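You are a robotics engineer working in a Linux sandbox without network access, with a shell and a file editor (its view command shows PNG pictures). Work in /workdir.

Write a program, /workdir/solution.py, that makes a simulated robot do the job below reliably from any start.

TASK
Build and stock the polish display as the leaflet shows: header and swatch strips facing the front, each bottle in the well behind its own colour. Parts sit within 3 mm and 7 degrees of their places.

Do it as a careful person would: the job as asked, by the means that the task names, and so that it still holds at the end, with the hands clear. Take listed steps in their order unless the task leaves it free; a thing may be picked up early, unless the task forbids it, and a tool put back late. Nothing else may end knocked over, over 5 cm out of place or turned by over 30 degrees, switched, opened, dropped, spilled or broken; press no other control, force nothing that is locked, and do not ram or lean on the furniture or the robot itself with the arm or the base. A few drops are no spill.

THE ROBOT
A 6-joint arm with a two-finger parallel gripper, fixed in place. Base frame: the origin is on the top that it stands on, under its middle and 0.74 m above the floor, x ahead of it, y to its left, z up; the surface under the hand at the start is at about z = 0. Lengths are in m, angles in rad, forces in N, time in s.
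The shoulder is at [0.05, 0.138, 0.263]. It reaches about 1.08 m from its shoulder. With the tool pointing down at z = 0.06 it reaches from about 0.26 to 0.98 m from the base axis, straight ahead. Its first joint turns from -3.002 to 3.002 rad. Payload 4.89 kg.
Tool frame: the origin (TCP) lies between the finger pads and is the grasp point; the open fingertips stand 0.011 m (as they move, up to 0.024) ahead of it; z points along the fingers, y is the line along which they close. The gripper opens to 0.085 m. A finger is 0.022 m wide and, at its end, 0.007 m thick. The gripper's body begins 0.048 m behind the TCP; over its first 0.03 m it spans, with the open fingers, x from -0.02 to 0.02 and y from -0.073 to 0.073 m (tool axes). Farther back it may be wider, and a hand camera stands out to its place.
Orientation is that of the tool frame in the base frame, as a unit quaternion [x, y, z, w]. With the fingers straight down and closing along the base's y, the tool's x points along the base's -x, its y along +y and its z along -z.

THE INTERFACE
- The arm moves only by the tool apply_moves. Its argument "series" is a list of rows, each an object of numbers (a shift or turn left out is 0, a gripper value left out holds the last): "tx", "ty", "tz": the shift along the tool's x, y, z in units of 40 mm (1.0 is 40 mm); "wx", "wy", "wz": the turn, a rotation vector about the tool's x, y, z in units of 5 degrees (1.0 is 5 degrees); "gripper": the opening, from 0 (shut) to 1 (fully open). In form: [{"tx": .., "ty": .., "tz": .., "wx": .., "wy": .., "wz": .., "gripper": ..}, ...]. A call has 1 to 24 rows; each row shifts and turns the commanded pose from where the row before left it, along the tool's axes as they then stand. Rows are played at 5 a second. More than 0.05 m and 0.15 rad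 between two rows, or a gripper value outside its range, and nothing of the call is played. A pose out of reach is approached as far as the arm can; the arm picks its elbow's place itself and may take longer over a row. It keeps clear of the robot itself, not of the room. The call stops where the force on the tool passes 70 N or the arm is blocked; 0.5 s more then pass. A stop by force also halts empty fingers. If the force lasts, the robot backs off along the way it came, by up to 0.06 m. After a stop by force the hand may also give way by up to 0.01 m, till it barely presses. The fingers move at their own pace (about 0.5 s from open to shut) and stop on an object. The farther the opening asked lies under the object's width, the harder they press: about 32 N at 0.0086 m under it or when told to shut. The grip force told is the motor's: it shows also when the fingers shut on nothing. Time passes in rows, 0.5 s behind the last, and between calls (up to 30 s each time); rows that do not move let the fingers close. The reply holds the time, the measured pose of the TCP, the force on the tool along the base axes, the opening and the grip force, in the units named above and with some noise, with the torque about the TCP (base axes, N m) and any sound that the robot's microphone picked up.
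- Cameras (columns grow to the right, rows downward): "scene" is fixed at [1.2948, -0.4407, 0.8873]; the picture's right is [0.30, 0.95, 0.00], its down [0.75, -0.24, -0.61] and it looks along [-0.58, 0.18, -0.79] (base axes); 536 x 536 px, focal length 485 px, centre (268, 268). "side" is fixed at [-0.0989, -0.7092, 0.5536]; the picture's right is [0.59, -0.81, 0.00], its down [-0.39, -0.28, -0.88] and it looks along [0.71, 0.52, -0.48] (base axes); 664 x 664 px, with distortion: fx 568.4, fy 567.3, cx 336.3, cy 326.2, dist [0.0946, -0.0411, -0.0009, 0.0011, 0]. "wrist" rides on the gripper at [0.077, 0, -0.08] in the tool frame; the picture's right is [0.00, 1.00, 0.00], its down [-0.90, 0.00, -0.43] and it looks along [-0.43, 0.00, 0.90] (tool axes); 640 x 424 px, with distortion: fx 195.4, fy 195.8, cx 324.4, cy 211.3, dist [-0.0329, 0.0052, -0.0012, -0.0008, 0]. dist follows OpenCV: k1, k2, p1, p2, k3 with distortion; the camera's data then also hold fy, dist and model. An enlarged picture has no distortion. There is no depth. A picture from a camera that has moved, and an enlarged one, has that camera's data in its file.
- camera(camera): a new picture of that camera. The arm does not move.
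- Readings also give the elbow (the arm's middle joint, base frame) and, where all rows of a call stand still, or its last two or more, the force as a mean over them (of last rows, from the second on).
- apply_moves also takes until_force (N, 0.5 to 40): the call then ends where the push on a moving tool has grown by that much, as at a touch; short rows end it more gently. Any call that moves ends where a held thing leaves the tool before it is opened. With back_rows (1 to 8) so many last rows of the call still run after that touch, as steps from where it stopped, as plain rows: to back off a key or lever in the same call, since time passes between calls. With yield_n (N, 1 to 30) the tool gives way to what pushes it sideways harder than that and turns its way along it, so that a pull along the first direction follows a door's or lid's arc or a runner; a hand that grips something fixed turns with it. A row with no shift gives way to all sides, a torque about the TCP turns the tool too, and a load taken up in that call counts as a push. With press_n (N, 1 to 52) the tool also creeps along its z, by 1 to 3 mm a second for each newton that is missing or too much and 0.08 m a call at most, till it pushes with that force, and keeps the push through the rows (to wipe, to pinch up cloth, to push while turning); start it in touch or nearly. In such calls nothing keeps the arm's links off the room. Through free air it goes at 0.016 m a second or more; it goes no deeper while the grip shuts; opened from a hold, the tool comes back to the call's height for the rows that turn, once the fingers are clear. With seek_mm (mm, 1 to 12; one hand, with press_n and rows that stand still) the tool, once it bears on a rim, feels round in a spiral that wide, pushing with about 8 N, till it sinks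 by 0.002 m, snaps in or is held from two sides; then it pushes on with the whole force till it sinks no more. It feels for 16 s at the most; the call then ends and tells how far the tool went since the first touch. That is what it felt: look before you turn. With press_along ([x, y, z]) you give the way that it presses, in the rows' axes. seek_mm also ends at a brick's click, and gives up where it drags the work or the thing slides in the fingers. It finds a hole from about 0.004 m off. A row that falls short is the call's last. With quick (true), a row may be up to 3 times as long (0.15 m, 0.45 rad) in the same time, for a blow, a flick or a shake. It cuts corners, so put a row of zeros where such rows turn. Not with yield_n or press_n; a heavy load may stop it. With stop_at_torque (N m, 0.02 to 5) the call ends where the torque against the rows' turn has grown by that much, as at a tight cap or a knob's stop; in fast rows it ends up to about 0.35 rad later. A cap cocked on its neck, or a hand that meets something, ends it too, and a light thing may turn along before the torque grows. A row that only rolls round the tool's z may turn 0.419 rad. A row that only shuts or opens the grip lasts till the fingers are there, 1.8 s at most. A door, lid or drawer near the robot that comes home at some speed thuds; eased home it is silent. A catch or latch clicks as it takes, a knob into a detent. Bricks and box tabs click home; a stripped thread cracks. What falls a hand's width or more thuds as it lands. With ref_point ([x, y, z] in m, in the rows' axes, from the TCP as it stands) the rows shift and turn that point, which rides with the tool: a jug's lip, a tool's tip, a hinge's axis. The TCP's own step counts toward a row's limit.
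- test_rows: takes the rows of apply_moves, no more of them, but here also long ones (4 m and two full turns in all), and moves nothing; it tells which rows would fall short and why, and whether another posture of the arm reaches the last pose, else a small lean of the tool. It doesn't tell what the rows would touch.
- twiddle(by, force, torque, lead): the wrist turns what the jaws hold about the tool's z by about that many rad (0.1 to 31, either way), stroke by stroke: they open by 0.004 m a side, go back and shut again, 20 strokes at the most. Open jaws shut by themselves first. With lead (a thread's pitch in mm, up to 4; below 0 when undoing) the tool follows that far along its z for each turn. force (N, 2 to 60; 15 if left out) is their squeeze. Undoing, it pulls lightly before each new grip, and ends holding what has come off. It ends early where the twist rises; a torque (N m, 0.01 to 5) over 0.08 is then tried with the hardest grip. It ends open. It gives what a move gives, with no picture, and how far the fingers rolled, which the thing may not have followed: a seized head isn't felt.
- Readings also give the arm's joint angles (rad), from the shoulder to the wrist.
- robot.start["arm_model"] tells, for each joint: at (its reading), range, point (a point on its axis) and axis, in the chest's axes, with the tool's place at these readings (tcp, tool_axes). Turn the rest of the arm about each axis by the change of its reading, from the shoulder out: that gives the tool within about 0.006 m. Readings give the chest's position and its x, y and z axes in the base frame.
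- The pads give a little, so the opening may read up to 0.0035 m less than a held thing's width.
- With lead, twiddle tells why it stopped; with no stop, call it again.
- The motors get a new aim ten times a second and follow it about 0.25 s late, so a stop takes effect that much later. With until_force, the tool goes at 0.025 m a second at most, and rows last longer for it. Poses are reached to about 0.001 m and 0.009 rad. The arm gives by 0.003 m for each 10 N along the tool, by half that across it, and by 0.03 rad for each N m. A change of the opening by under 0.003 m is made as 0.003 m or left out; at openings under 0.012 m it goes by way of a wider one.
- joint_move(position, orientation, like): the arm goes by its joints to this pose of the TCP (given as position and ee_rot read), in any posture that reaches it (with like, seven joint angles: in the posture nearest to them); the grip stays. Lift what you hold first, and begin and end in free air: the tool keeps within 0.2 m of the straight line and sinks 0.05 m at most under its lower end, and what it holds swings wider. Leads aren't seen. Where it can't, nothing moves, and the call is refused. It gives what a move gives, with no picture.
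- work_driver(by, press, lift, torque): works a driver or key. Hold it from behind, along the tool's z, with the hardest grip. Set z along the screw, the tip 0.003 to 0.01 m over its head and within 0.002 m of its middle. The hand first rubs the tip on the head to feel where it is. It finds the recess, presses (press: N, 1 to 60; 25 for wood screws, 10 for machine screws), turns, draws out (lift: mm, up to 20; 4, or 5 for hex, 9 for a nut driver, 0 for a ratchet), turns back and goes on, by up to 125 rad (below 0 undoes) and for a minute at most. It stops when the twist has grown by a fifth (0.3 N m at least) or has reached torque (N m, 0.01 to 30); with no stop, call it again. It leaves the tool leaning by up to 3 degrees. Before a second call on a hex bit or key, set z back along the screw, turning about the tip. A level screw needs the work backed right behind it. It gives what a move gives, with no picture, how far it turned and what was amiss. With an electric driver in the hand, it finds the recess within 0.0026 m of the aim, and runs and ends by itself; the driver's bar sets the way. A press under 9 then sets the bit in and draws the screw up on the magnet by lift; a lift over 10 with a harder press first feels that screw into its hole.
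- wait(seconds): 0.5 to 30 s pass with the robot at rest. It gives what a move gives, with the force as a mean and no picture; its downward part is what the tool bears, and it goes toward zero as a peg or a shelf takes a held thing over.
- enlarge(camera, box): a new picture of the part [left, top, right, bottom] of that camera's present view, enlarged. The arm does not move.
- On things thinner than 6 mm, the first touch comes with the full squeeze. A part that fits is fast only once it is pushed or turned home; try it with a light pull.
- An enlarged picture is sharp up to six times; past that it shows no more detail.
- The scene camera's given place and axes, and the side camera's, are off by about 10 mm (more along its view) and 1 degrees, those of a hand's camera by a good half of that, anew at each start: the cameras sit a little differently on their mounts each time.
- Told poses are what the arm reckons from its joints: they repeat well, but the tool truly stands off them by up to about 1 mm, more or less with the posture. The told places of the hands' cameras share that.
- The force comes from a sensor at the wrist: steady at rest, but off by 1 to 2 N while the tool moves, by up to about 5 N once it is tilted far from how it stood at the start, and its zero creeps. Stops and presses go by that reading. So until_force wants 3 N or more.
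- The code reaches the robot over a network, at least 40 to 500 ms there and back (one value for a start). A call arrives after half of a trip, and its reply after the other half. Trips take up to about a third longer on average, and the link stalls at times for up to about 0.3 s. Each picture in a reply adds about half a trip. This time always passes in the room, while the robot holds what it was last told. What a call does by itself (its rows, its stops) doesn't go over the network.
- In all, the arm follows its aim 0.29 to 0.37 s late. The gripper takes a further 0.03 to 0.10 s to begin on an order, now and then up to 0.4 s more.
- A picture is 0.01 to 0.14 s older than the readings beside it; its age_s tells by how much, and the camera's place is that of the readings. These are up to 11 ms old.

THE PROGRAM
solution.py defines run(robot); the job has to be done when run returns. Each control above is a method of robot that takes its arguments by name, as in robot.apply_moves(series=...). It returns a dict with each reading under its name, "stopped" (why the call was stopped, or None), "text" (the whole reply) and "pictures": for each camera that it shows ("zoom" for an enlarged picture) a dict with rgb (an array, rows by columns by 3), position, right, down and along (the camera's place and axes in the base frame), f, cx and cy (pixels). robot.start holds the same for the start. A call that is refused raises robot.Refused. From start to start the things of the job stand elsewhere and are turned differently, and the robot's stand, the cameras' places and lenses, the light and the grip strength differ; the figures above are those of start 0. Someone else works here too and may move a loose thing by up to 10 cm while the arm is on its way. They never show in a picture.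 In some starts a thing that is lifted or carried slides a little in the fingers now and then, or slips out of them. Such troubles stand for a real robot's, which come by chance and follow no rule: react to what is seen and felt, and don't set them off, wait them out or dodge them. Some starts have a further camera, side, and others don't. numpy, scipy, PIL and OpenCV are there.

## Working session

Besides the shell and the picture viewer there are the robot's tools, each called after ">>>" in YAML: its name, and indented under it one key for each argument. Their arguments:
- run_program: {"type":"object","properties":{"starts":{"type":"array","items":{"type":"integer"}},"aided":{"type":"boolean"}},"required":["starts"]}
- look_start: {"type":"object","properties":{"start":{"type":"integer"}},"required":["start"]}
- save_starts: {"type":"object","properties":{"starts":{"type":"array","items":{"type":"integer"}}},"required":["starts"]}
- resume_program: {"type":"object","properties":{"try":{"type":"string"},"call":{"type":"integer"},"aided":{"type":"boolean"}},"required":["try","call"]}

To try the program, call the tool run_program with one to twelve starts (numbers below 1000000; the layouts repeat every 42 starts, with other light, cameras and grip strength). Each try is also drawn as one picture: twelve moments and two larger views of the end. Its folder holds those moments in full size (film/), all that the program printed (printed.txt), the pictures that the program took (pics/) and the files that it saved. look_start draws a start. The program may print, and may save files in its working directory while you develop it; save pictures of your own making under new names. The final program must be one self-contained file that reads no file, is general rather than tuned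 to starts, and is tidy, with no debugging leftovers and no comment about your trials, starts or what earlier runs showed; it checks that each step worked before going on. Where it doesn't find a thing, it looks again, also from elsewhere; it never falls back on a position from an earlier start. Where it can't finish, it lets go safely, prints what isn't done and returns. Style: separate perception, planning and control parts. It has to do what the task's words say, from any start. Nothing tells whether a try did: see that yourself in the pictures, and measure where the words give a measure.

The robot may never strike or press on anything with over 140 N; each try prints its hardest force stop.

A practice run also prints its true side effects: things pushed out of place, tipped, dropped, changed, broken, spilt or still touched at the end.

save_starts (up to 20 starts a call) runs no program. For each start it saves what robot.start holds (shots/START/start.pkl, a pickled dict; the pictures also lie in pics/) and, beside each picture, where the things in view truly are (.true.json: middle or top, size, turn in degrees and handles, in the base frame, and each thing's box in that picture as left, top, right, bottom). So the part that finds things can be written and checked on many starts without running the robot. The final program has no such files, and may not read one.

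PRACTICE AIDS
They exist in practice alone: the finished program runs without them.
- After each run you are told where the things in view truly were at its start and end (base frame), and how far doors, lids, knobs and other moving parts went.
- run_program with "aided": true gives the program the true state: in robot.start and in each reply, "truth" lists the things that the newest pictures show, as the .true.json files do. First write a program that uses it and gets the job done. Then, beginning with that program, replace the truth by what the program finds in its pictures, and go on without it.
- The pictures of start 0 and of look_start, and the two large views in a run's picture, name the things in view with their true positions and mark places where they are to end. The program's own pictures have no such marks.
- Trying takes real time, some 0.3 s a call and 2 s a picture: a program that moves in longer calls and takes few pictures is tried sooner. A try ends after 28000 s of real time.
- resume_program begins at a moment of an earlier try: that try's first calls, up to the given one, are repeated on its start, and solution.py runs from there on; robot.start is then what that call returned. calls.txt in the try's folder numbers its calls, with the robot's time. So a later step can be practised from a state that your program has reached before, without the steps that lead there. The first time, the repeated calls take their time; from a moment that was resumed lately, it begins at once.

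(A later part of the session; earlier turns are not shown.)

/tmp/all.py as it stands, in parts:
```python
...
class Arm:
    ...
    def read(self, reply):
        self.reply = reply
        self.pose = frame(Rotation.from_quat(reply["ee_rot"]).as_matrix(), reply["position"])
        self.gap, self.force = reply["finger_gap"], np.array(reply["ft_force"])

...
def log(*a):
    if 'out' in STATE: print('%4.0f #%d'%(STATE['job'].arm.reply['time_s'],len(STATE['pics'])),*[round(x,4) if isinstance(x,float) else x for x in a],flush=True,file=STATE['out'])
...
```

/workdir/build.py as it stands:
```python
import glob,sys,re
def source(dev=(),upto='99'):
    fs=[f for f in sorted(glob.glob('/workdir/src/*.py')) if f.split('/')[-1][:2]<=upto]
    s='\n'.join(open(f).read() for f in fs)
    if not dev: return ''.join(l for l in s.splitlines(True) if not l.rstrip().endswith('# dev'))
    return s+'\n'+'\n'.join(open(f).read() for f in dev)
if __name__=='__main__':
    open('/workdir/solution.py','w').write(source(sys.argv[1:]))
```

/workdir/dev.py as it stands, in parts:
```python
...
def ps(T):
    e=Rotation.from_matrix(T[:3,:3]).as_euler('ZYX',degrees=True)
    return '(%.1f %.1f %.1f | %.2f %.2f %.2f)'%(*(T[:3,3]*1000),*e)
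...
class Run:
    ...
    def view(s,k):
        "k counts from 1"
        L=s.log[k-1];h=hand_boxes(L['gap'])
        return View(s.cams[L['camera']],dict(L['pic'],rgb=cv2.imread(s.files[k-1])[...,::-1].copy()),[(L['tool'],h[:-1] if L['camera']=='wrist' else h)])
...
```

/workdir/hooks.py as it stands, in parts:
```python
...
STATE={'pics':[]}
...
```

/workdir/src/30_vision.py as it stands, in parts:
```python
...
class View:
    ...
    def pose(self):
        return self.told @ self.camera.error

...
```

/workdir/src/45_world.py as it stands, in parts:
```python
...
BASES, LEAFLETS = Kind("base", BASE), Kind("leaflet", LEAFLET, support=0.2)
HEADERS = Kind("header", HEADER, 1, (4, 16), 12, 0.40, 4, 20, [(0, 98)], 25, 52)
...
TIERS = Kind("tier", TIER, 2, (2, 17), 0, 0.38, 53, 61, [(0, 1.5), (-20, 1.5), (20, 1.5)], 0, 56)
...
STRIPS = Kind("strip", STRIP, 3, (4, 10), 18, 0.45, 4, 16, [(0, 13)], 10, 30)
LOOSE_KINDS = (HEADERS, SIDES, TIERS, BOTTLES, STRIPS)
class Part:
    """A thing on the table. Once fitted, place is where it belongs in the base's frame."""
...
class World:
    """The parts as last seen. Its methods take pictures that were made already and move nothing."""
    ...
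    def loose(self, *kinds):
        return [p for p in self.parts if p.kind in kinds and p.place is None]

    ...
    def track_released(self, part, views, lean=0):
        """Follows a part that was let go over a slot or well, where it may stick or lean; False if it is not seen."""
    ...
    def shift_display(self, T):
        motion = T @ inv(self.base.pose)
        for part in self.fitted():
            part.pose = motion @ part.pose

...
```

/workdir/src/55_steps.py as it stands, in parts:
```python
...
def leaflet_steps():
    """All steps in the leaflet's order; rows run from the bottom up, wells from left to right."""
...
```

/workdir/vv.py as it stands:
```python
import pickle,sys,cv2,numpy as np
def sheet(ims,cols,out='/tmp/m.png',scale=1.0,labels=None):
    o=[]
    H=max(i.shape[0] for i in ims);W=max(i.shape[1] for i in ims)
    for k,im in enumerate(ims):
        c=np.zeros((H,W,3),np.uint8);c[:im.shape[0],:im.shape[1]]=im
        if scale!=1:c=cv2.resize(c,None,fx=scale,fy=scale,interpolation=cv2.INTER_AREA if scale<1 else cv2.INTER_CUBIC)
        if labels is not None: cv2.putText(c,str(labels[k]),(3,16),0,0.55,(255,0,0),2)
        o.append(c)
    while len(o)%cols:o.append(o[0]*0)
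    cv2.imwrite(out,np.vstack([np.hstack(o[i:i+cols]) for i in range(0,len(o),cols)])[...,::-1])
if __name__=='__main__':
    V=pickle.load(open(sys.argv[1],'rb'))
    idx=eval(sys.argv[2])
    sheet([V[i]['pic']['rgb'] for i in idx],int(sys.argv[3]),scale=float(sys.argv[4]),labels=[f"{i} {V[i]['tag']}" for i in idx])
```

```bash
cd /workdir && cat > /tmp/a9.py <<'EOF'
exec(open('/workdir/dev.py').read())
def world_at(R,k):
    w=World();K={k.name:k for k in (BASES,*LOOSE_KINDS)}
    for n,T,pl in R.log[k-1]['parts']:
        p=Part(K[n],T);p.place=pl;w.parts.append(p)
    w.base=w.parts[0];return w
# false supports: seats of the empty base
R=Run('019_start9');V=[R.view(k) for k in (26,28)];w=world_at(R,29)
for s in leaflet_steps():
    if not s.bearers or s.kind in (TIERS,HEADERS):
        p=Part(s.kind,w.base.pose@s.place);w.track_released(p,V);print(s.name,round(p.support,2),end='; ')
print()
# strips: true leaning one, and empty slots
V=[R.view(k) for k in (104,105)];w=world_at(R,104);p=w.loose(STRIPS)[0];T=p.pose
for dy in (0,-0.034,0.034):
    t=time.time();p.pose=T@pose((0,dy,0));w.track_released(p,V,18);print(ps(inv(T)@p.pose),round(p.support,2),round(time.time()-t,1))
R=Run('018_start7');V=[R.view(k) for k in (104,105)];w=world_at(R,104);p=w.loose(STRIPS)[0];T=p.pose
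for dy in (0,-0.034,0.034):
    t=time.time();p.pose=T@pose((0,dy,0));w.track_released(p,V,18);print(ps(inv(T)@p.pose),round(p.support,2),round(time.time()-t,1))
# moved tier at its old place
for n,ks in (('019_start8',(52,53)),('019_start9',(60,61)),('019_start33',(60,61))):
    R=Run(n);V=[R.view(k) for k in ks];w=world_at(R,ks[0])
    for p in w.loose(TIERS):
        T=p.pose;w.track_released(p,V);print(n,ps(T),ps(inv(T)@p.pose),round(p.support,2))
EOF
python /tmp/a9.py
```

```text
left side 0.24; right side 0.23; middle tier 0.05; top tier 0.07; bottom strip 0.42; bottle 1 of the bottom row 0.18; bottle 2 of the bottom row 0.18; bottle 3 of the bottom row 0.24; bottle 4 of the bottom row 0.27; header 0.34; 
(0.6 2.5 -0.9 | -0.28 0.00 22.76) 0.61 3.4
(-0.4 -32.4 3.5 | -0.28 -0.00 -19.79) 0.39 3.3
(-5.4 37.1 10.5 | -0.24 -0.07 -21.28) 0.4 3.4
(0.5 1.5 -1.3 | -0.12 -0.01 20.29) 0.45 3.7
(0.1 -33.2 4.8 | -0.18 -0.11 -14.27) 0.37 3.4
(-7.9 36.3 7.9 | 0.32 -3.21 -6.22) 0.34 3.4
019_start8 (907.5 -353.8 16.2 | 7.96 0.00 0.00) (0.5 0.1 -0.1 | -0.01 0.07 0.38) 0.59
019_start8 (896.3 -271.9 16.7 | 7.93 -0.08 -0.18) (6.5 -0.3 18.2 | 0.78 -4.90 -2.23) 0.11
019_start9 (926.8 -456.8 15.9 | 0.81 -0.01 0.10) (3.5 -1.9 -5.4 | -0.16 -0.28 -0.32) 0.13
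019_start33 (970.3 -473.2 16.6 | -2.41 -0.07 -0.04) (-0.8 0.3 0.8 | 0.00 0.12 -1.65) 0.1
```

```bash
cd /workdir && cat > hooks2.py <<'EOF'
def AFTER_SURVEY(job):
    if STATE['mode'] & 2:
        w=job.world;log('HOOK displaced belief of base')
        w.shift_display(pose((0.05,0.03,0))@w.base.pose@pose(yaw=9))
_DEV=DEV
def DEV(job,robot):
    STATE['mode']=int(robot.start['pictures']['scene']['rgb'].sum())%4
    job=_DEV(job,robot)
    if STATE['mode'] & 1: job.eyes.fixed=['scene'];log('HOOK no side camera')
    return job
EOF
python - <<'EOF'
import pickle
print({s:int(pickle.load(open(f'/workdir/shots/{s}/start.pkl','rb'))['pictures']['scene']['rgb'].sum())%4 for s in range(40) if s!=3})
EOF
python build.py hooks.py hooks2.py
```

```text
{0: 1, 1: 3, 2: 3, 4: 3, 5: 1, 6: 1, 7: 2, 8: 2, 9: 3, 10: 3, 11: 2, 12: 3, 13: 3, 14: 2, 15: 3, 16: 1, 17: 3, 18: 0, 19: 0, 20: 3, 21: 0, 22: 2, 23: 1, 24: 3, 25: 3, 26: 2, 27: 1, 28: 2, 29: 3, 30: 2, 31: 3, 32: 1, 33: 0, 34: 2, 35: 0, 36: 1, 37: 2, 38: 3, 39: 1}
```

>>> run_program:
  starts: [4,7,13,21,29,16,18,25]
  aided: true

```text
start 4: the program ran to its end; ended at 1119 s after 974 calls; force stops 0; side effects: none; picture: runs/020_start4/film.png
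truly, at the start (base frame, m): display base middle [0.623, -0.196, 0.01], turned -3.0 degrees; stepped side middle [0.915, -0.219, 0.061], turned -3.0 degrees; display tier middle [0.956, -0.424, 0.023], turned -3.0 degrees; stepped side middle [1.012, -0.276, 0.061], turned -3.0 degrees; display tier middle [0.926, -0.331, 0.023], turned -7.0 degrees; header panel middle [0.967, -0.168, 0.065], turned -3.0 degrees; red lacquer bottle middle [0.201, -0.166, 0.042], turned 1.0 degrees; pink lacquer bottle middle [0.368, -0.169, 0.042], turned 59.0 degrees; orange lacquer bottle middle [0.282, -0.381, 0.042], turned 1.0 degrees; yellow lacquer bottle middle [0.203, -0.31, 0.042], turned 1.0 degrees; cream swatch strip middle [0.617, -0.35, 0.017], turned -8.0 degrees; purple lacquer bottle middle [0.36, -0.38, 0.042], turned 1.0 degrees; blue lacquer bottle middle [0.281, -0.309, 0.042], turned 1.0 degrees; teal lacquer bottle middle [0.202, -0.238, 0.042], turned 1.0 degrees; green lacquer bottle middle [0.28, -0.237, 0.042], turned 1.0 degrees; silver swatch strip middle [0.607, -0.417, 0.017], turned -8.0 degrees
truly, at the end (base frame, m): display base middle [0.623, -0.196, 0.01], turned -3.0 degrees; stepped side middle [0.513, -0.162, 0.063], turned 87.0 degrees; display tier middle [0.627, -0.149, 0.097], turned -3.0 degrees; stepped side middle [0.737, -0.174, 0.063], turned 87.0 degrees; display tier middle [0.622, -0.206, 0.062], turned -3.0 degrees; header panel middle [0.967, -0.168, 0.065], turned -3.0 degrees; red lacquer bottle middle [0.201, -0.166, 0.042], turned 1.0 degrees; pink lacquer bottle middle [0.368, -0.169, 0.042], turned 59.0 degrees; orange lacquer bottle middle [0.282, -0.381, 0.042], turned 1.0 degrees; yellow lacquer bottle middle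 [0.203, -0.31, 0.042], turned 1.0 degrees; cream swatch strip middle [0.618, -0.281, 0.025], turned -3.0 degrees; purple lacquer bottle middle [0.36, -0.38, 0.042], turned 1.0 degrees; blue lacquer bottle middle [0.281, -0.309, 0.042], turned 1.0 degrees; teal lacquer bottle middle [0.202, -0.238, 0.042], turned 1.0 degrees; green lacquer bottle middle [0.28, -0.237, 0.042], turned 1.0 degrees; silver swatch strip middle [0.608, -0.408, 0.012], turned -7.0 degrees
middle strip: it slid in the fingers
middle strip: it slid in the fingers
middle strip: it is not in the fingers
middle strip: there is no way to take it
top strip: it was moved
Stopped: strict
Not done: top strip

start 7: the program ran to its end; ended at 1217 s after 832 calls; force stops 0; side effects: none; picture: runs/020_start7/film.png
truly, at the start (base frame, m): display base middle [0.693, -0.161, 0.01], turned 8.0 degrees; stepped side middle [0.937, -0.17, 0.061], turned 4.0 degrees; display tier middle [1.002, -0.369, 0.023], turned 4.0 degrees; stepped side middle [1.041, -0.216, 0.061], turned 4.0 degrees; display tier middle [0.996, -0.286, 0.023], turned 4.0 degrees; header panel middle [0.983, -0.114, 0.065], turned 4.0 degrees; red lacquer bottle middle [0.266, -0.114, 0.042], turned -9.0 degrees; pink lacquer bottle middle [0.42, -0.139, 0.042], turned -9.0 degrees; orange lacquer bottle middle [0.309, -0.34, 0.042], turned -9.0 degrees; yellow lacquer bottle middle [0.243, -0.256, 0.042], turned -9.0 degrees; cream swatch strip middle [0.69, -0.309, 0.017], turned 0.0 degrees; purple lacquer bottle middle [0.386, -0.352, 0.042], turned -9.0 degrees; blue lacquer bottle middle [0.32, -0.268, 0.042], turned -9.0 degrees; teal lacquer bottle middle [0.255, -0.185, 0.042], turned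 -9.0 degrees; green lacquer bottle middle [0.332, -0.197, 0.042], turned -9.0 degrees; silver swatch strip middle [0.69, -0.377, 0.017], turned 0.0 degrees
truly, at the end (base frame, m): display base middle [0.693, -0.16, 0.01], turned 8.0 degrees; stepped side middle [0.578, -0.149, 0.063], turned 98.0 degrees; display tier middle [0.687, -0.116, 0.097], turned 8.0 degrees; stepped side middle [0.8, -0.117, 0.063], turned 98.0 degrees; display tier middle [0.695, -0.171, 0.062], turned 8.0 degrees; header panel middle [0.681, -0.079, 0.149], turned 8.0 degrees; red lacquer bottle middle [0.631, -0.23, 0.048], turned -42.0 degrees; pink lacquer bottle middle [0.678, -0.223, 0.048], turned -46.0 degrees; orange lacquer bottle middle [0.725, -0.215, 0.048], turned 96.0 degrees; yellow lacquer bottle middle [0.772, -0.208, 0.048], turned -14.0 degrees; cream swatch strip middle [0.705, -0.244, 0.025], turned 8.0 degrees; purple lacquer bottle middle [0.624, -0.174, 0.097], turned -31.0 degrees; blue lacquer bottle middle [0.67, -0.167, 0.097], turned 150.0 degrees; teal lacquer bottle middle [0.718, -0.16, 0.097], turned 148.0 degrees; green lacquer bottle middle [0.765, -0.152, 0.097], turned 147.0 degrees; silver swatch strip middle [0.698, -0.19, 0.074], turned 8.0 degrees
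bottle 3 of the bottom row: it is not in the fingers
bottle 4 of the middle row: it is not in the fingers
header: it needs a closer look
header: it was moved
header: it was moved
header: it was moved
header: it was moved
header: it was moved
The display is built and stocked.

start 13: the program ran to its end; ended at 1017 s after 768 calls; force stops 0; side effects: none; picture: runs/020_start13/film.png
truly, at the start (base frame, m): display base middle [0.639, -0.217, 0.01], turned 6.0 degrees; stepped side middle [0.9, -0.209, 0.061], turned 2.0 degrees; display tier middle [0.956, -0.41, 0.023], turned 2.0 degrees; stepped side middle [1.002, -0.259, 0.061], turned 2.0 degrees; display tier middle [0.923, -0.343, 0.023], turned 2.0 degrees; header panel middle [0.949, -0.155, 0.065], turned 2.0 degrees; red lacquer bottle middle [0.254, -0.163, 0.042], turned 0.0 degrees; pink lacquer bottle middle [0.41, -0.162, 0.042], turned 0.0 degrees; orange lacquer bottle middle [0.334, -0.378, 0.042], turned 0.0 degrees; yellow lacquer bottle middle [0.255, -0.307, 0.042], turned 0.0 degrees; cream swatch strip middle [0.64, -0.359, 0.017], turned 0.0 degrees; purple lacquer bottle middle [0.412, -0.378, 0.042], turned 0.0 degrees; blue lacquer bottle middle [0.333, -0.306, 0.042], turned 0.0 degrees; teal lacquer bottle middle [0.255, -0.235, 0.042], turned 0.0 degrees; green lacquer bottle middle [0.333, -0.234, 0.042], turned 0.0 degrees; silver swatch strip middle [0.64, -0.427, 0.017], turned 0.0 degrees
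truly, at the end (base frame, m): display base middle [0.639, -0.217, 0.01], turned 6.0 degrees; stepped side middle [0.525, -0.202, 0.063], turned 96.0 degrees; display tier middle [0.634, -0.172, 0.097], turned 6.0 degrees; stepped side middle [0.747, -0.177, 0.063], turned 96.0 degrees; display tier middle [0.641, -0.227, 0.062], turned 6.0 degrees; header panel middle [0.63, -0.132, 0.149], turned 6.0 degrees; red lacquer bottle middle [0.574, -0.283, 0.048], turned -24.0 degrees; pink lacquer bottle middle [0.621, -0.278, 0.048], turned -38.0 degrees; orange lacquer bottle middle [0.669, -0.273, 0.048], turned -9.0 degrees; yellow lacquer bottle middle [0.717, -0.267, 0.048], turned -9.0 degrees; cream swatch strip middle [0.648, -0.301, 0.025], turned 6.0 degrees; purple lacquer bottle middle [0.569, -0.229, 0.097], turned -23.0 degrees; blue lacquer bottle middle [0.616, -0.223, 0.097], turned 157.0 degrees; teal lacquer bottle middle [0.664, -0.218, 0.097], turned -8.0 degrees; green lacquer bottle middle [0.711, -0.212, 0.097], turned 157.0 degrees; silver swatch strip middle [0.643, -0.247, 0.074], turned 6.0 degrees
top strip: it slid in the fingers
bottle 2 of the bottom row: it slid in the fingers
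header: it needs a closer look
header: it needs a closer look
The display is built and stocked.

start 21: the program ran to its end; ended at 1149 s after 685 calls; force stops 0; side effects: none; picture: runs/020_start21/film.png
truly, at the start (base frame, m): display base middle [0.616, -0.195, 0.01], turned 5.0 degrees; stepped side middle [0.908, -0.2, 0.061], turned 0.0 degrees; display tier middle [0.914, -0.428, 0.023], turned -175.0 degrees; stepped side middle [1.008, -0.253, 0.061], turned 0.0 degrees; display tier middle [0.958, -0.32, 0.023], turned 0.0 degrees; header panel middle [0.958, -0.147, 0.065], turned 0.0 degrees; red lacquer bottle middle [0.219, -0.169, 0.042], turned 1.0 degrees; pink lacquer bottle middle [0.36, -0.164, 0.042], turned 91.0 degrees; orange lacquer bottle middle [0.302, -0.383, 0.042], turned 1.0 degrees; yellow lacquer bottle middle [0.222, -0.313, 0.042], turned 1.0 degrees; cream swatch strip middle [0.653, -0.356, 0.017], turned -1.0 degrees; purple lacquer bottle middle [0.38, -0.381, 0.042], turned 1.0 degrees; blue lacquer bottle middle [0.3, -0.311, 0.042], turned 1.0 degrees; teal lacquer bottle middle [0.221, -0.241, 0.042], turned 1.0 degrees; green lacquer bottle middle [0.299, -0.239, 0.042], turned 1.0 degrees; silver swatch strip middle [0.652, -0.424, 0.017], turned -1.0 degrees
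truly, at the end (base frame, m): display base middle [0.617, -0.195, 0.01], turned 5.0 degrees; stepped side middle [0.503, -0.177, 0.063], turned 95.0 degrees; display tier middle [0.619, -0.205, 0.062], turned 5.0 degrees; stepped side middle [0.726, -0.157, 0.063], turned 95.0 degrees; display tier middle [0.613, -0.149, 0.097], turned 5.0 degrees; header panel middle [0.609, -0.113, 0.149], turned 5.0 degrees; red lacquer bottle middle [0.551, -0.26, 0.048], turned -24.0 degrees; pink lacquer bottle middle [0.598, -0.256, 0.048], turned 51.0 degrees; orange lacquer bottle middle [0.645, -0.251, 0.048], turned 172.0 degrees; yellow lacquer bottle middle [0.694, -0.247, 0.048], turned -10.0 degrees; cream swatch strip middle [0.624, -0.279, 0.025], turned 5.0 degrees; purple lacquer bottle middle [0.547, -0.205, 0.097], turned -23.0 degrees; blue lacquer bottle middle [0.595, -0.2, 0.097], turned 172.0 degrees; teal lacquer bottle middle [0.642, -0.196, 0.097], turned -9.0 degrees; green lacquer bottle middle [0.69, -0.192, 0.097], turned 157.0 degrees; silver swatch strip middle [0.62, -0.224, 0.074], turned 5.0 degrees
header: it needs a closer look
The display is built and stocked.

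start 29: the program ran to its end; ended at 1072 s after 824 calls; force stops 0; side effects: none; picture: runs/020_start29/film.png
truly, at the start (base frame, m): display base middle [0.636, -0.198, 0.01], turned -175.0 degrees; stepped side middle [0.921, -0.206, 0.061], turned -5.0 degrees; display tier middle [0.983, -0.426, 0.023], turned 174.0 degrees; stepped side middle [1.015, -0.268, 0.061], turned -5.0 degrees; display tier middle [0.98, -0.323, 0.023], turned 175.0 degrees; header panel middle [0.975, -0.158, 0.065], turned -5.0 degrees; red lacquer bottle middle [0.234, -0.182, 0.042], turned 0.0 degrees; pink lacquer bottle middle [0.39, -0.182, 0.042], turned 0.0 degrees; orange lacquer bottle middle [0.311, -0.398, 0.042], turned 0.0 degrees; yellow lacquer bottle middle [0.233, -0.326, 0.042], turned 0.0 degrees; cream swatch strip middle [0.633, -0.353, 0.017], turned 1.0 degrees; purple lacquer bottle middle [0.389, -0.398, 0.042], turned 0.0 degrees; blue lacquer bottle middle [0.311, -0.326, 0.042], turned 0.0 degrees; teal lacquer bottle middle [0.234, -0.254, 0.042], turned 0.0 degrees; green lacquer bottle middle [0.312, -0.254, 0.042], turned 0.0 degrees; silver swatch strip middle [0.635, -0.421, 0.017], turned 1.0 degrees
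truly, at the end (base frame, m): display base middle [0.636, -0.198, 0.01], turned -175.0 degrees; stepped side middle [0.751, -0.216, 0.063], turned -85.0 degrees; display tier middle [0.641, -0.244, 0.097], turned -175.0 degrees; stepped side middle [0.528, -0.236, 0.063], turned -85.0 degrees; display tier middle [0.636, -0.187, 0.062], turned -175.0 degrees; header panel middle [0.645, -0.281, 0.149], turned -175.0 degrees; red lacquer bottle middle [0.703, -0.132, 0.048], turned 155.0 degrees; pink lacquer bottle middle [0.654, -0.136, 0.048], turned 142.0 degrees; orange lacquer bottle middle [0.607, -0.141, 0.048], turned 172.0 degrees; yellow lacquer bottle middle [0.56, -0.145, 0.048], turned 170.0 degrees; cream swatch strip middle [0.629, -0.113, 0.025], turned -175.0 degrees; purple lacquer bottle middle [0.708, -0.187, 0.097], turned 156.0 degrees; blue lacquer bottle middle [0.66, -0.192, 0.097], turned 168.0 degrees; teal lacquer bottle middle [0.613, -0.197, 0.097], turned -9.0 degrees; green lacquer bottle middle [0.565, -0.201, 0.097], turned 156.0 degrees; silver swatch strip middle [0.634, -0.168, 0.074], turned -175.0 degrees
bottle 3 of the top row: it slid in the fingers
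bottle 3 of the top row: it slid in the fingers
bottle 3 of the top row: it slid in the fingers
bottle 4 of the top row: it is not in the fingers
bottle 4 of the top row: it was moved
bottle 4 of the top row: it slid in the fingers
The display is built and stocked.

start 16: the program ran to its end; ended at 1075 s after 774 calls; force stops 0; side effects: none; picture: runs/020_start16/film.png
truly, at the start (base frame, m): display base middle [0.613, -0.247, 0.01], turned 8.0 degrees; stepped side middle [0.862, -0.251, 0.061], turned -2.0 degrees; display tier middle [0.831, -0.449, 0.023], turned -3.0 degrees; stepped side middle [0.96, -0.308, 0.061], turned -2.0 degrees; display tier middle [0.907, -0.373, 0.023], turned -2.0 degrees; header panel middle [0.915, -0.2, 0.065], turned -2.0 degrees; red lacquer bottle middle [0.19, -0.239, 0.042], turned -2.0 degrees; pink lacquer bottle middle [0.364, -0.237, 0.042], turned 48.0 degrees; orange lacquer bottle middle [0.258, -0.458, 0.042], turned -2.0 degrees; yellow lacquer bottle middle [0.184, -0.383, 0.042], turned -2.0 degrees; cream swatch strip middle [0.609, -0.409, 0.017], turned -1.0 degrees; purple lacquer bottle middle [0.336, -0.461, 0.042], turned -2.0 degrees; blue lacquer bottle middle [0.261, -0.386, 0.042], turned -2.0 degrees; teal lacquer bottle middle [0.187, -0.311, 0.042], turned -2.0 degrees; green lacquer bottle middle [0.264, -0.314, 0.042], turned -2.0 degrees; silver swatch strip middle [0.608, -0.477, 0.017], turned -1.0 degrees
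truly, at the end (base frame, m): display base middle [0.613, -0.247, 0.01], turned 8.0 degrees; stepped side middle [0.498, -0.235, 0.063], turned 98.0 degrees; display tier middle [0.615, -0.257, 0.062], turned 8.0 degrees; stepped side middle [0.72, -0.203, 0.063], turned 98.0 degrees; display tier middle [0.606, -0.201, 0.097], turned 9.0 degrees; header panel middle [0.602, -0.165, 0.149], turned 8.0 degrees; red lacquer bottle middle [0.55, -0.316, 0.048], turned 6.0 degrees; pink lacquer bottle middle [0.597, -0.309, 0.048], turned 26.0 degrees; orange lacquer bottle middle [0.644, -0.303, 0.048], turned 6.0 degrees; yellow lacquer bottle middle [0.692, -0.296, 0.048], turned 7.0 degrees; cream swatch strip middle [0.624, -0.331, 0.025], turned 8.0 degrees; purple lacquer bottle middle [0.542, -0.26, 0.097], turned -10.0 degrees; blue lacquer bottle middle [0.59, -0.253, 0.097], turned 171.0 degrees; teal lacquer bottle middle [0.637, -0.247, 0.097], turned -174.0 degrees; green lacquer bottle middle [0.685, -0.239, 0.097], turned 170.0 degrees; silver swatch strip middle [0.617, -0.276, 0.074], turned 8.0 degrees
top strip: it was moved
top strip: it slid in the fingers
header: it needs a closer look
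The display is built and stocked.

start 18: the program ran to its end; ended at 965 s after 780 calls; force stops 0; side effects: none; picture: runs/020_start18/film.png
truly, at the start (base frame, m): display base middle [0.584, -0.249, 0.01], turned 4.0 degrees; stepped side middle [0.876, -0.254, 0.061], turned 0.0 degrees; display tier middle [0.926, -0.457, 0.023], turned 0.0 degrees; stepped side middle [0.976, -0.307, 0.061], turned 0.0 degrees; display tier middle [0.926, -0.374, 0.023], turned 0.0 degrees; header panel middle [0.926, -0.201, 0.065], turned 0.0 degrees; red lacquer bottle middle [0.206, -0.234, 0.042], turned -4.0 degrees; pink lacquer bottle middle [0.362, -0.246, 0.042], turned -4.0 degrees; orange lacquer bottle middle [0.267, -0.456, 0.042], turned -4.0 degrees; yellow lacquer bottle middle [0.195, -0.378, 0.042], turned -4.0 degrees; cream swatch strip middle [0.598, -0.406, 0.017], turned -2.0 degrees; purple lacquer bottle middle [0.345, -0.462, 0.042], turned -4.0 degrees; blue lacquer bottle middle [0.273, -0.384, 0.042], turned -4.0 degrees; teal lacquer bottle middle [0.201, -0.306, 0.042], turned -4.0 degrees; green lacquer bottle middle [0.278, -0.312, 0.042], turned -4.0 degrees; silver swatch strip middle [0.596, -0.474, 0.017], turned -2.0 degrees
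truly, at the end (base frame, m): display base middle [0.584, -0.249, 0.01], turned 4.0 degrees; stepped side middle [0.471, -0.229, 0.063], turned 94.0 degrees; display tier middle [0.582, -0.203, 0.097], turned 4.0 degrees; stepped side middle [0.694, -0.214, 0.063], turned 94.0 degrees; display tier middle [0.586, -0.26, 0.062], turned 4.0 degrees; header panel middle [0.579, -0.167, 0.149], turned 4.0 degrees; red lacquer bottle middle [0.516, -0.313, 0.048], turned -17.0 degrees; pink lacquer bottle middle [0.564, -0.31, 0.048], turned -30.0 degrees; orange lacquer bottle middle [0.612, -0.307, 0.048], turned -15.0 degrees; yellow lacquer bottle middle [0.66, -0.304, 0.048], turned -1.0 degrees; cream swatch strip middle [0.59, -0.334, 0.025], turned 4.0 degrees; purple lacquer bottle middle [0.514, -0.258, 0.097], turned -16.0 degrees; blue lacquer bottle middle [0.562, -0.255, 0.097], turned -16.0 degrees; teal lacquer bottle middle [0.609, -0.252, 0.097], turned 0.0 degrees; green lacquer bottle middle [0.657, -0.248, 0.097], turned 164.0 degrees; silver swatch strip middle [0.587, -0.279, 0.074], turned 4.0 degrees
middle tier: it was moved
bottle 3 of the middle row: it slid in the fingers
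header: it needs a closer look
The display is built and stocked.

start 25: the program ran to its end; ended at 1141 s after 779 calls; force stops 0; side effects: none; picture: runs/020_start25/film.png
truly, at the start (base frame, m): display base middle [0.553, -0.24, 0.01], turned -4.0 degrees; stepped side middle [0.826, -0.261, 0.061], turned 4.0 degrees; display tier middle [0.85, -0.474, 0.023], turned 2.0 degrees; stepped side middle [0.93, -0.306, 0.061], turned 4.0 degrees; display tier middle [0.885, -0.377, 0.023], turned 4.0 degrees; header panel middle [0.872, -0.204, 0.065], turned 4.0 degrees; red lacquer bottle middle [0.188, -0.235, 0.042], turned 1.0 degrees; pink lacquer bottle middle [0.344, -0.234, 0.042], turned 1.0 degrees; orange lacquer bottle middle [0.268, -0.45, 0.042], turned 1.0 degrees; yellow lacquer bottle middle [0.189, -0.379, 0.042], turned 1.0 degrees; cream swatch strip middle [0.552, -0.399, 0.017], turned -10.0 degrees; purple lacquer bottle middle [0.346, -0.45, 0.042], turned 1.0 degrees; blue lacquer bottle middle [0.267, -0.378, 0.042], turned 1.0 degrees; teal lacquer bottle middle [0.189, -0.307, 0.042], turned 1.0 degrees; green lacquer bottle middle [0.267, -0.306, 0.042], turned 1.0 degrees; silver swatch strip middle [0.541, -0.466, 0.017], turned -10.0 degrees
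truly, at the end (base frame, m): display base middle [0.553, -0.24, 0.01], turned -4.0 degrees; stepped side middle [0.443, -0.205, 0.063], turned 87.0 degrees; display tier middle [0.556, -0.194, 0.097], turned -3.0 degrees; stepped side middle [0.667, -0.219, 0.063], turned 86.0 degrees; display tier middle [0.553, -0.25, 0.062], turned -3.0 degrees; header panel middle [0.559, -0.158, 0.149], turned -3.0 degrees; red lacquer bottle middle [0.477, -0.294, 0.048], turned -3.0 degrees; pink lacquer bottle middle [0.525, -0.298, 0.048], turned -33.0 degrees; orange lacquer bottle middle [0.573, -0.3, 0.048], turned -18.0 degrees; yellow lacquer bottle middle [0.621, -0.303, 0.048], turned -4.0 degrees; cream swatch strip middle [0.548, -0.324, 0.025], turned -4.0 degrees; purple lacquer bottle middle [0.482, -0.239, 0.097], turned -18.0 degrees; blue lacquer bottle middle [0.531, -0.243, 0.097], turned -24.0 degrees; teal lacquer bottle middle [0.578, -0.245, 0.097], turned 178.0 degrees; green lacquer bottle middle [0.626, -0.248, 0.097], turned 162.0 degrees; silver swatch strip middle [0.552, -0.269, 0.074], turned -3.0 degrees
middle tier: it is not in the fingers
bottom strip: it is not in the fingers
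header: it slid in the fingers
header: it needs a closer look
The display is built and stocked.
```

```bash
cd /workdir; sed -n '/pick middle strip/,$p' runs/020_start4/log.txt | sed 's/the commanded pose.*//' | cut -c1-170 | head -60
```

```text
 348 #73 pick middle strip (607.9 -417.2 3.5 | -7.7 -0.1 -2.6) grasp (-4.3 0.0 39.3 | 0.0 -10.0 180.0) 0.0
 355 #74   confirm strip (-0.4 -0.5 0.0 | -0.0 0.0 0.0) 0.86
 364 #75   in hand 1 (4.4 -0.3 -11.6 | 0.2 -6.1 0.0) 0.78
 364 #75     truth silver [-1.7   0.11 12.49] yaw -0.6 tilt 2
 364 #75 SETBACK middle strip it slid in the fingers (602.4 -414.0 71.6 | -7.4 -9.7 177.4) 0.004
 374 #75   down (1.0 0.5 -3.0 | 0.3 -0.3 0.2) [ 0.  -1.7  1.3] [0.27, -0.06, 0.04] 
 389 #77   below (-0.5 -0.3 0.0 | 0.3 -0.1 -1.3) 2 0.63
 389 #77   seated (-3.9 -194.0 -57.6 | -4.2 -0.1 -3.8) 0.63 [-57.28 201.65   5.65]
 389 #77     truth silver [0.01 0.05 0.91] yaw -0.6 tilt 0
 389 #77 pick middle strip (606.9 -417.9 3.6 | -7.4 -0.1 -3.8) grasp (-4.3 0.0 39.3 | 0.0 -10.0 180.0) 0.0
 397 #78   confirm strip (-0.1 -0.2 0.0 | -0.0 0.0 0.0) 0.88
 406 #79   in hand 1 (4.4 -0.2 -13.4 | 0.1 -4.9 0.0) 0.78
 406 #79     truth silver [-2.06 -0.2  13.94] yaw -0.2 tilt 3
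 406 #79 SETBACK middle strip it slid in the fingers (603.3 -413.4 71.9 | -6.6 -10.2 176.2) 0.004
 416 #79   down (0.3 0.8 -3.4 | -0.2 -0.1 -0.1) [ 1.2 -1.6  0.3] [0.25, 0.18, 0.01] 
 431 #81   below (-2.5 1.7 2.9 | -0.3 1.8 3.7) 2 0.68
 431 #81   seated (-6.4 -192.1 -54.8 | -4.6 1.7 -0.2) 0.68 [-52.16 199.88   4.88]
 431 #81     truth silver [-0.86 -0.19  1.05] yaw -0.1 tilt 2
 431 #81 pick middle strip (604.5 -415.9 6.4 | -7.9 1.7 -0.1) grasp (-4.3 0.0 39.3 | 0.0 -10.0 180.0) 0.0
 440 #82   confirm strip (-0.3 -0.3 0.1 | 0.1 0.0 0.0) 0.87
 449 #83   in hand 1 (1.0 -0.4 -1.5 | 0.3 2.2 0.0) 0.75
 449 #83     truth silver [-1.74  0.14  1.67] yaw -0.5 tilt 2
 451 #83   LOST at (605.7 -417.0 101.2 | -7.6 3.8 -0.2) 0.0 stopped in row 4: the held thing left the tool; 
 454 #83 SETBACK middle strip it is not in the fingers (601.2 -415.7 192.4 | -7.8 -8.3 179.8) 0.016
 458 #83     TRUTH tilt silver swatch strip [0.608, -0.408, 0.012] -7.0 90
 462 #85   below (5.4 1.2 0.9 | 0.6 -1.7 -14.1) 2 0.43
 475 #87   confirm strip (-0.2 -0.4 0.0 | 1.6 0.0 -1.0) 0.13
 475 #87 zone [ 0.61 -0.42  0.1 ] ['strip'] [('strip', 0.8), ('strip', 0.76), ('strip', 0.54), ('strip', 0.51), ('strip', 0.49)]
 490 #90   study strip (607.0 -427.7 -7.1 | -7.3 0.2 -18.7) 0.3475 [-0.44 -0.4  -0.35]
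 500 #93   study strip (617.4 -339.2 -9.2 | -6.3 -2.0 26.6) 0.435 [nan nan nan]
 510 #95 zone [ 0.61 -0.42  0.1 ] ['strip'] [('strip', 0.8), ('strip', 0.78), ('strip', 0.55), ('strip', 0.47)]
 528 #98   study strip (615.9 -343.5 -2.8 | -7.4 0.1 25.4) 0.3775 [nan nan nan]
 540 #101   study strip (607.5 -420.3 15.2 | -7.2 0.3 -9.3) 0.3116 [-0.15 -0.11 -0.07]
 549 #103 zone [ 0.62 -0.33  0.  ] ['strip'] [('strip', 0.73), ('strip', 0.69), ('strip', 0.63)]
 563 #105   study strip (832.6 -290.5 2.6 | -95.3 -4.8 25.5) 0.3996 [nan nan nan]
 575 #107 zone [ 0.29 -0.28  0.  ] ['strip'] [('strip', 0.76), ('strip', 0.68), ('strip', 0.56), ('strip', 0.48)]
 598 #109   study strip (150.7 -315.3 -6.1 | -89.0 0.0 -18.2) 0.5788 [nan nan nan]
 598 #109   found again strip (150.7 -315.3 -6.1 | -89.0 0.0 -18.2) 0.58 [nan nan nan] [-0.62 -0.59 -0.53]
 598 #109   seated (-465.2 -117.6 -67.5 | -85.7 -0.0 -18.2) 0.43 [-66.84 480.81  87.28]
 598 #109 SETBACK middle strip there is no way to take it (298.8 -388.9 168.1 | 80.0 0.4 -180.0) 0.016
 614 #111   confirm strip (0.4 -0.4 -0.1 | -0.1 0.0 -0.8) 0.34
 614 #111 zone [ 0.15 -0.32 -0.01] ['strip'] [('strip', 0.59)]
 624 #113   study strip (153.9 -289.6 -7.9 | -89.0 1.0 0.5) 0.3987 [nan nan nan]
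 682 #115 zone [ 0.15 -0.32 -0.01] ['strip'] [('strip', 0.58), ('strip', 0.45)]
 700 #118   study strip (288.7 -428.9 5.6 | 0.9 -0.2 -3.1) 0.2654 [-0.53 -0.49 -0.44]
 719 #120   study strip (-21.3 -483.4 -1.6 | 0.5 0.9 -18.5) 0.2591 [-0.17 -0.18 -0.16]
 730 #122 zone [ 0.62 -0.33  0.  ] ['strip'] [('strip', 0.69), ('strip', 0.61), ('strip', 0.59), ('strip', 0.58), ('strip', 0.52), ('strip', 0.51)]
 744 #124   study strip (829.7 -269.6 8.9 | -92.5 0.0 25.3) 0.4453 [nan nan nan]
 755 #127   study strip (613.0 -385.2 1.2 | -7.3 -0.0 1.4) 0.4677 [-0.86 -1.02 -1.64]
 755 #127   found again strip (613.0 -385.2 1.2 | -7.3 -0.0 1.4) 0.47 [-0.86 -1.02 -1.64] [-0.62 -0.59 -0.53]
 755 #127   seated (0.4 -161.0 -60.1 | -4.0 -0.1 1.4) 0.43 [-59.91 172.12   4.26]
 755 #127     truth silver [ -2.1  -22.98  -1.11] yaw 0.3 tilt 90
 755 #127 pick middle strip (613.0 -385.2 1.2 | -7.3 -0.0 1.4) grasp (4.3 -0.0 39.3 | 180.0 -10.0 180.0) 0.0
 761 #128   confirm strip (0.7 1.5 0.0 | 0.8 -0.0 -0.0) 0.58
 770 #129   in hand 1 (-2.8 0.2 0.5 | 0.0 -2.0 -0.0) 0.71
 776 #131   display (-0.2 0.5 0.1 | 0.1 0.0 -0.0) 0.58
 776 #132   in hand 2 (1.2 0.1 1.8 | -0.1 2.1 0.1) 0.74
 776 #132   play tier (0.1 0.0 0.1 | 0.3 -0.2 -0.9) 0.55
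 784 #132   down (0.3 -0.3 -1.1 | 0.3 0.1 -0.3) [-2.8 -0.7  7.8] [0.25, -0.12, -0.05] 
 789 #134   display (-0.2 -0.1 0.0 | -0.0 0.0 0.0) 0.58
```

```bash
cd /workdir && for s in 7 13 21 16 18 25; do echo "== $s"; sed -n '/pick header/,$p' runs/020_start$s/log.txt | grep -E "seated|below|confirm|truth|down" | cut -c1-130 | head -12; done
```

```text
== 7
1095 #242   confirm header (3.0 1.7 -0.0 | -0.1 0.0 0.5) 0.5
1104 #243     truth header [-3.19  0.12  0.29] yaw -0.3 tilt 1
1111 #247     truth header [-0.73  0.01  0.45] yaw 0.0 tilt 0
1122 #247   down (-0.2 0.1 -0.3 | -0.1 -0.1 0.0) [2.1 0.2 7.8] [-0.11, 0.32, -0.01] 
1139 #253   below (0.8 2.1 1.7 | 0.9 -0.7 2.0) 2 0.55
1139 #253   seated (1.0 2.3 1.7 | 0.9 -0.7 2.0) 0.55 [3.39 1.68 2.32]
1139 #253     truth header [-0.67 -1.35 -1.59] yaw -1.3 tilt 3
1145 #254   confirm header (-0.6 -0.7 0.0 | 0.3 -0.0 0.0) 0.31
1154 #256   below (0.6 2.0 1.6 | 0.7 -0.6 2.0) 2 0.55
1154 #256   seated (0.8 2.3 1.6 | 0.8 -0.6 2.0) 0.55 [3.12 1.61 2.26]
1154 #256     truth header [-0.56 -1.3  -1.54] yaw -1.2 tilt 3
1159 #257   confirm header (-0.8 -0.7 0.0 | 0.4 -0.0 0.0) 0.31
== 13
 937 #194   confirm header (-0.5 0.2 -0.0 | 0.1 0.0 -0.0) 0.6
 946 #195     truth header [ 0.15 -0.15  1.31] yaw 0.2 tilt 0
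 952 #198     truth header [-0.46 -0.17  0.68] yaw 0.1 tilt 0
 961 #198   down (0.2 -0.3 -1.0 | 0.1 -0.0 0.1) [-0.5  1.7  6.7] [0.1, 0.07, -0.12] 
 966 #201   seated (2.9 -1.0 4.5 | 0.4 0.2 -0.4) 0.52 [4.98 5.48 0.64]
 966 #201     truth header [-3.46  3.02 -4.77] yaw -0.6 tilt 3
 975 #203   below (1.4 1.8 2.2 | -0.4 -0.3 -0.1) 2 0.45
 975 #203   seated (1.3 1.8 2.2 | -0.1 -0.3 -0.1) 0.45 [2.84 3.09 0.34]
 975 #203     truth header [-1.33  0.5  -2.52] yaw -0.1 tilt 3
 980 #204   confirm header (0.0 -0.3 0.0 | 0.2 -0.0 0.0) 0.45
 988 #205     truth header [-1.22 -0.13 -1.96] yaw -0.1 tilt 0
 991 #208     truth header [ 0.46 -0.01  0.47] yaw 0.2 tilt 0
== 21
1094 #221   confirm header (-0.1 -0.2 -0.0 | 0.0 0.0 -0.4) 0.77
1104 #222     truth header [-0.35  0.86 -0.19] yaw 0.4 tilt 0
1113 #226     truth header [0.06 0.2  0.54] yaw 0.0 tilt 1
1125 #226   down (0.6 0.8 -0.6 | -0.2 -0.1 0.3) [-0.4  1.6  4.5] [-0.25, -0.05, -0.07] 
1130 #230   seated (-1.0 1.4 -3.9 | 0.2 -0.1 0.0) 0.43 [-3.59  4.23  0.24]
1130 #230     truth header [ 0.89 -1.64  3.23] yaw 0.1 tilt 2
1144 #232   below (0.7 1.8 1.1 | 0.7 -0.6 1.6) 2 0.59
1144 #232   seated (0.8 2.5 0.7 | 0.9 -0.6 1.6) 0.59 [2.12 1.03 1.94]
1144 #232     truth header [-0.41 -1.13 -1.24] yaw -0.6 tilt 2
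== 16
 997 #234   confirm header (-0.1 -0.1 -0.0 | 0.0 -0.0 -0.0) 0.62
1005 #235     truth header [ 0.27 -0.57 -0.06] yaw 0.2 tilt 0
1012 #239     truth header [ 0.07 -0.25 -1.11] yaw -0.4 tilt 1
1022 #239   down (1.8 -0.1 0.7 | -0.1 -0.3 0.0) [0.5 1.3 9.4] [0.06, 0.34, -0.02] 
1027 #243   seated (5.4 -0.7 2.1 | 0.1 -0.0 -0.4) 0.43 [2.13 5.72 0.38]
1027 #243     truth header [-4.42  1.9  -1.95] yaw -0.6 tilt 2
1037 #245   below (1.0 0.7 1.2 | -0.1 0.1 -0.9) 2 0.57
1037 #245   seated (1.5 0.7 1.7 | -0.2 0.1 -0.9) 0.57 [1.89 2.84 0.93]
1037 #245     truth header [-0.61 -0.1  -1.63] yaw -0.2 tilt 2
1042 #246   confirm header (-0.3 1.0 -0.0 | 0.1 0.0 -0.1) 0.62
1050 #247     truth header [ 0.18 -0.75 -0.72] yaw -0.3 tilt 1
1054 #251     truth header [-0.22 -0.4  -0.84] yaw -0.4 tilt 0
== 18
 924 #197   confirm header (-1.8 -0.4 0.0 | 0.1 0.0 -0.2) 0.74
 932 #198     truth header [ 1.28 -0.42  0.16] yaw -0.2 tilt 0
 939 #201     truth header [-0.96  0.05 -1.12] yaw -0.0 tilt 0
 948 #201   down (0.5 -0.2 0.7 | 0.0 -0.1 -0.1) [-1.5  0.5 11. ] [0.11, 0.0, 0.06] 
 952 #204   seated (-1.6 0.8 -3.6 | 0.1 -0.2 0.1) 0.56 [-3.06  4.08  0.29]
 952 #204     truth header [ 1.64 -1.86  3.11] yaw 0.2 tilt 2
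 961 #206   below (-0.3 0.6 -1.7 | 0.0 -0.0 0.8) 2 0.6
 961 #206   seated (-0.3 0.5 -2.1 | 0.3 -0.0 0.8) 0.6 [-1.92  2.13  0.9 ]
 961 #206     truth header [ 0.15 -0.67  1.6 ] yaw 0.0 tilt 2
== 25
1050 #205   confirm header (-1.6 0.2 -0.0 | -0.1 -0.0 -0.0) 0.59
1059 #206     truth header [-2.24  0.21 -4.38] yaw -0.5 tilt 0
1070 #206   down (0.7 0.5 -2.0 | 0.2 -0.4 0.2) [-1.2 -0.6  3.8] [0.11, -0.02, 0.07] 
1084 #208   below (3.2 0.4 0.4 | -0.0 -0.1 11.8) 2 0.5
1084 #208   seated (317.3 -27.6 -83.8 | 7.8 -0.1 12.0) 0.5 [-83.16 332.54  14.35]
1084 #208     truth header [-0.31  0.24  0.46] yaw -0.3 tilt 12
1093 #209   confirm header (-1.5 1.0 -0.0 | 0.0 -0.0 0.5) 0.58
1102 #210     truth header [ 0.1   0.27 -0.25] yaw -0.4 tilt 12
1110 #213     truth header [-0.57  0.61  0.26] yaw 0.4 tilt 0
1119 #213   down (0.8 0.1 0.4 | 0.3 0.1 -0.0) [0.1 0.1 9.5] [0.15, 0.32, 0.02] 
1124 #216   seated (-3.6 2.5 -5.4 | 0.1 -0.1 1.3) 0.51 [-5.2   6.62  1.31]
1124 #216     truth header [ 3.91 -2.91  5.54] yaw 0.4 tilt 3
```

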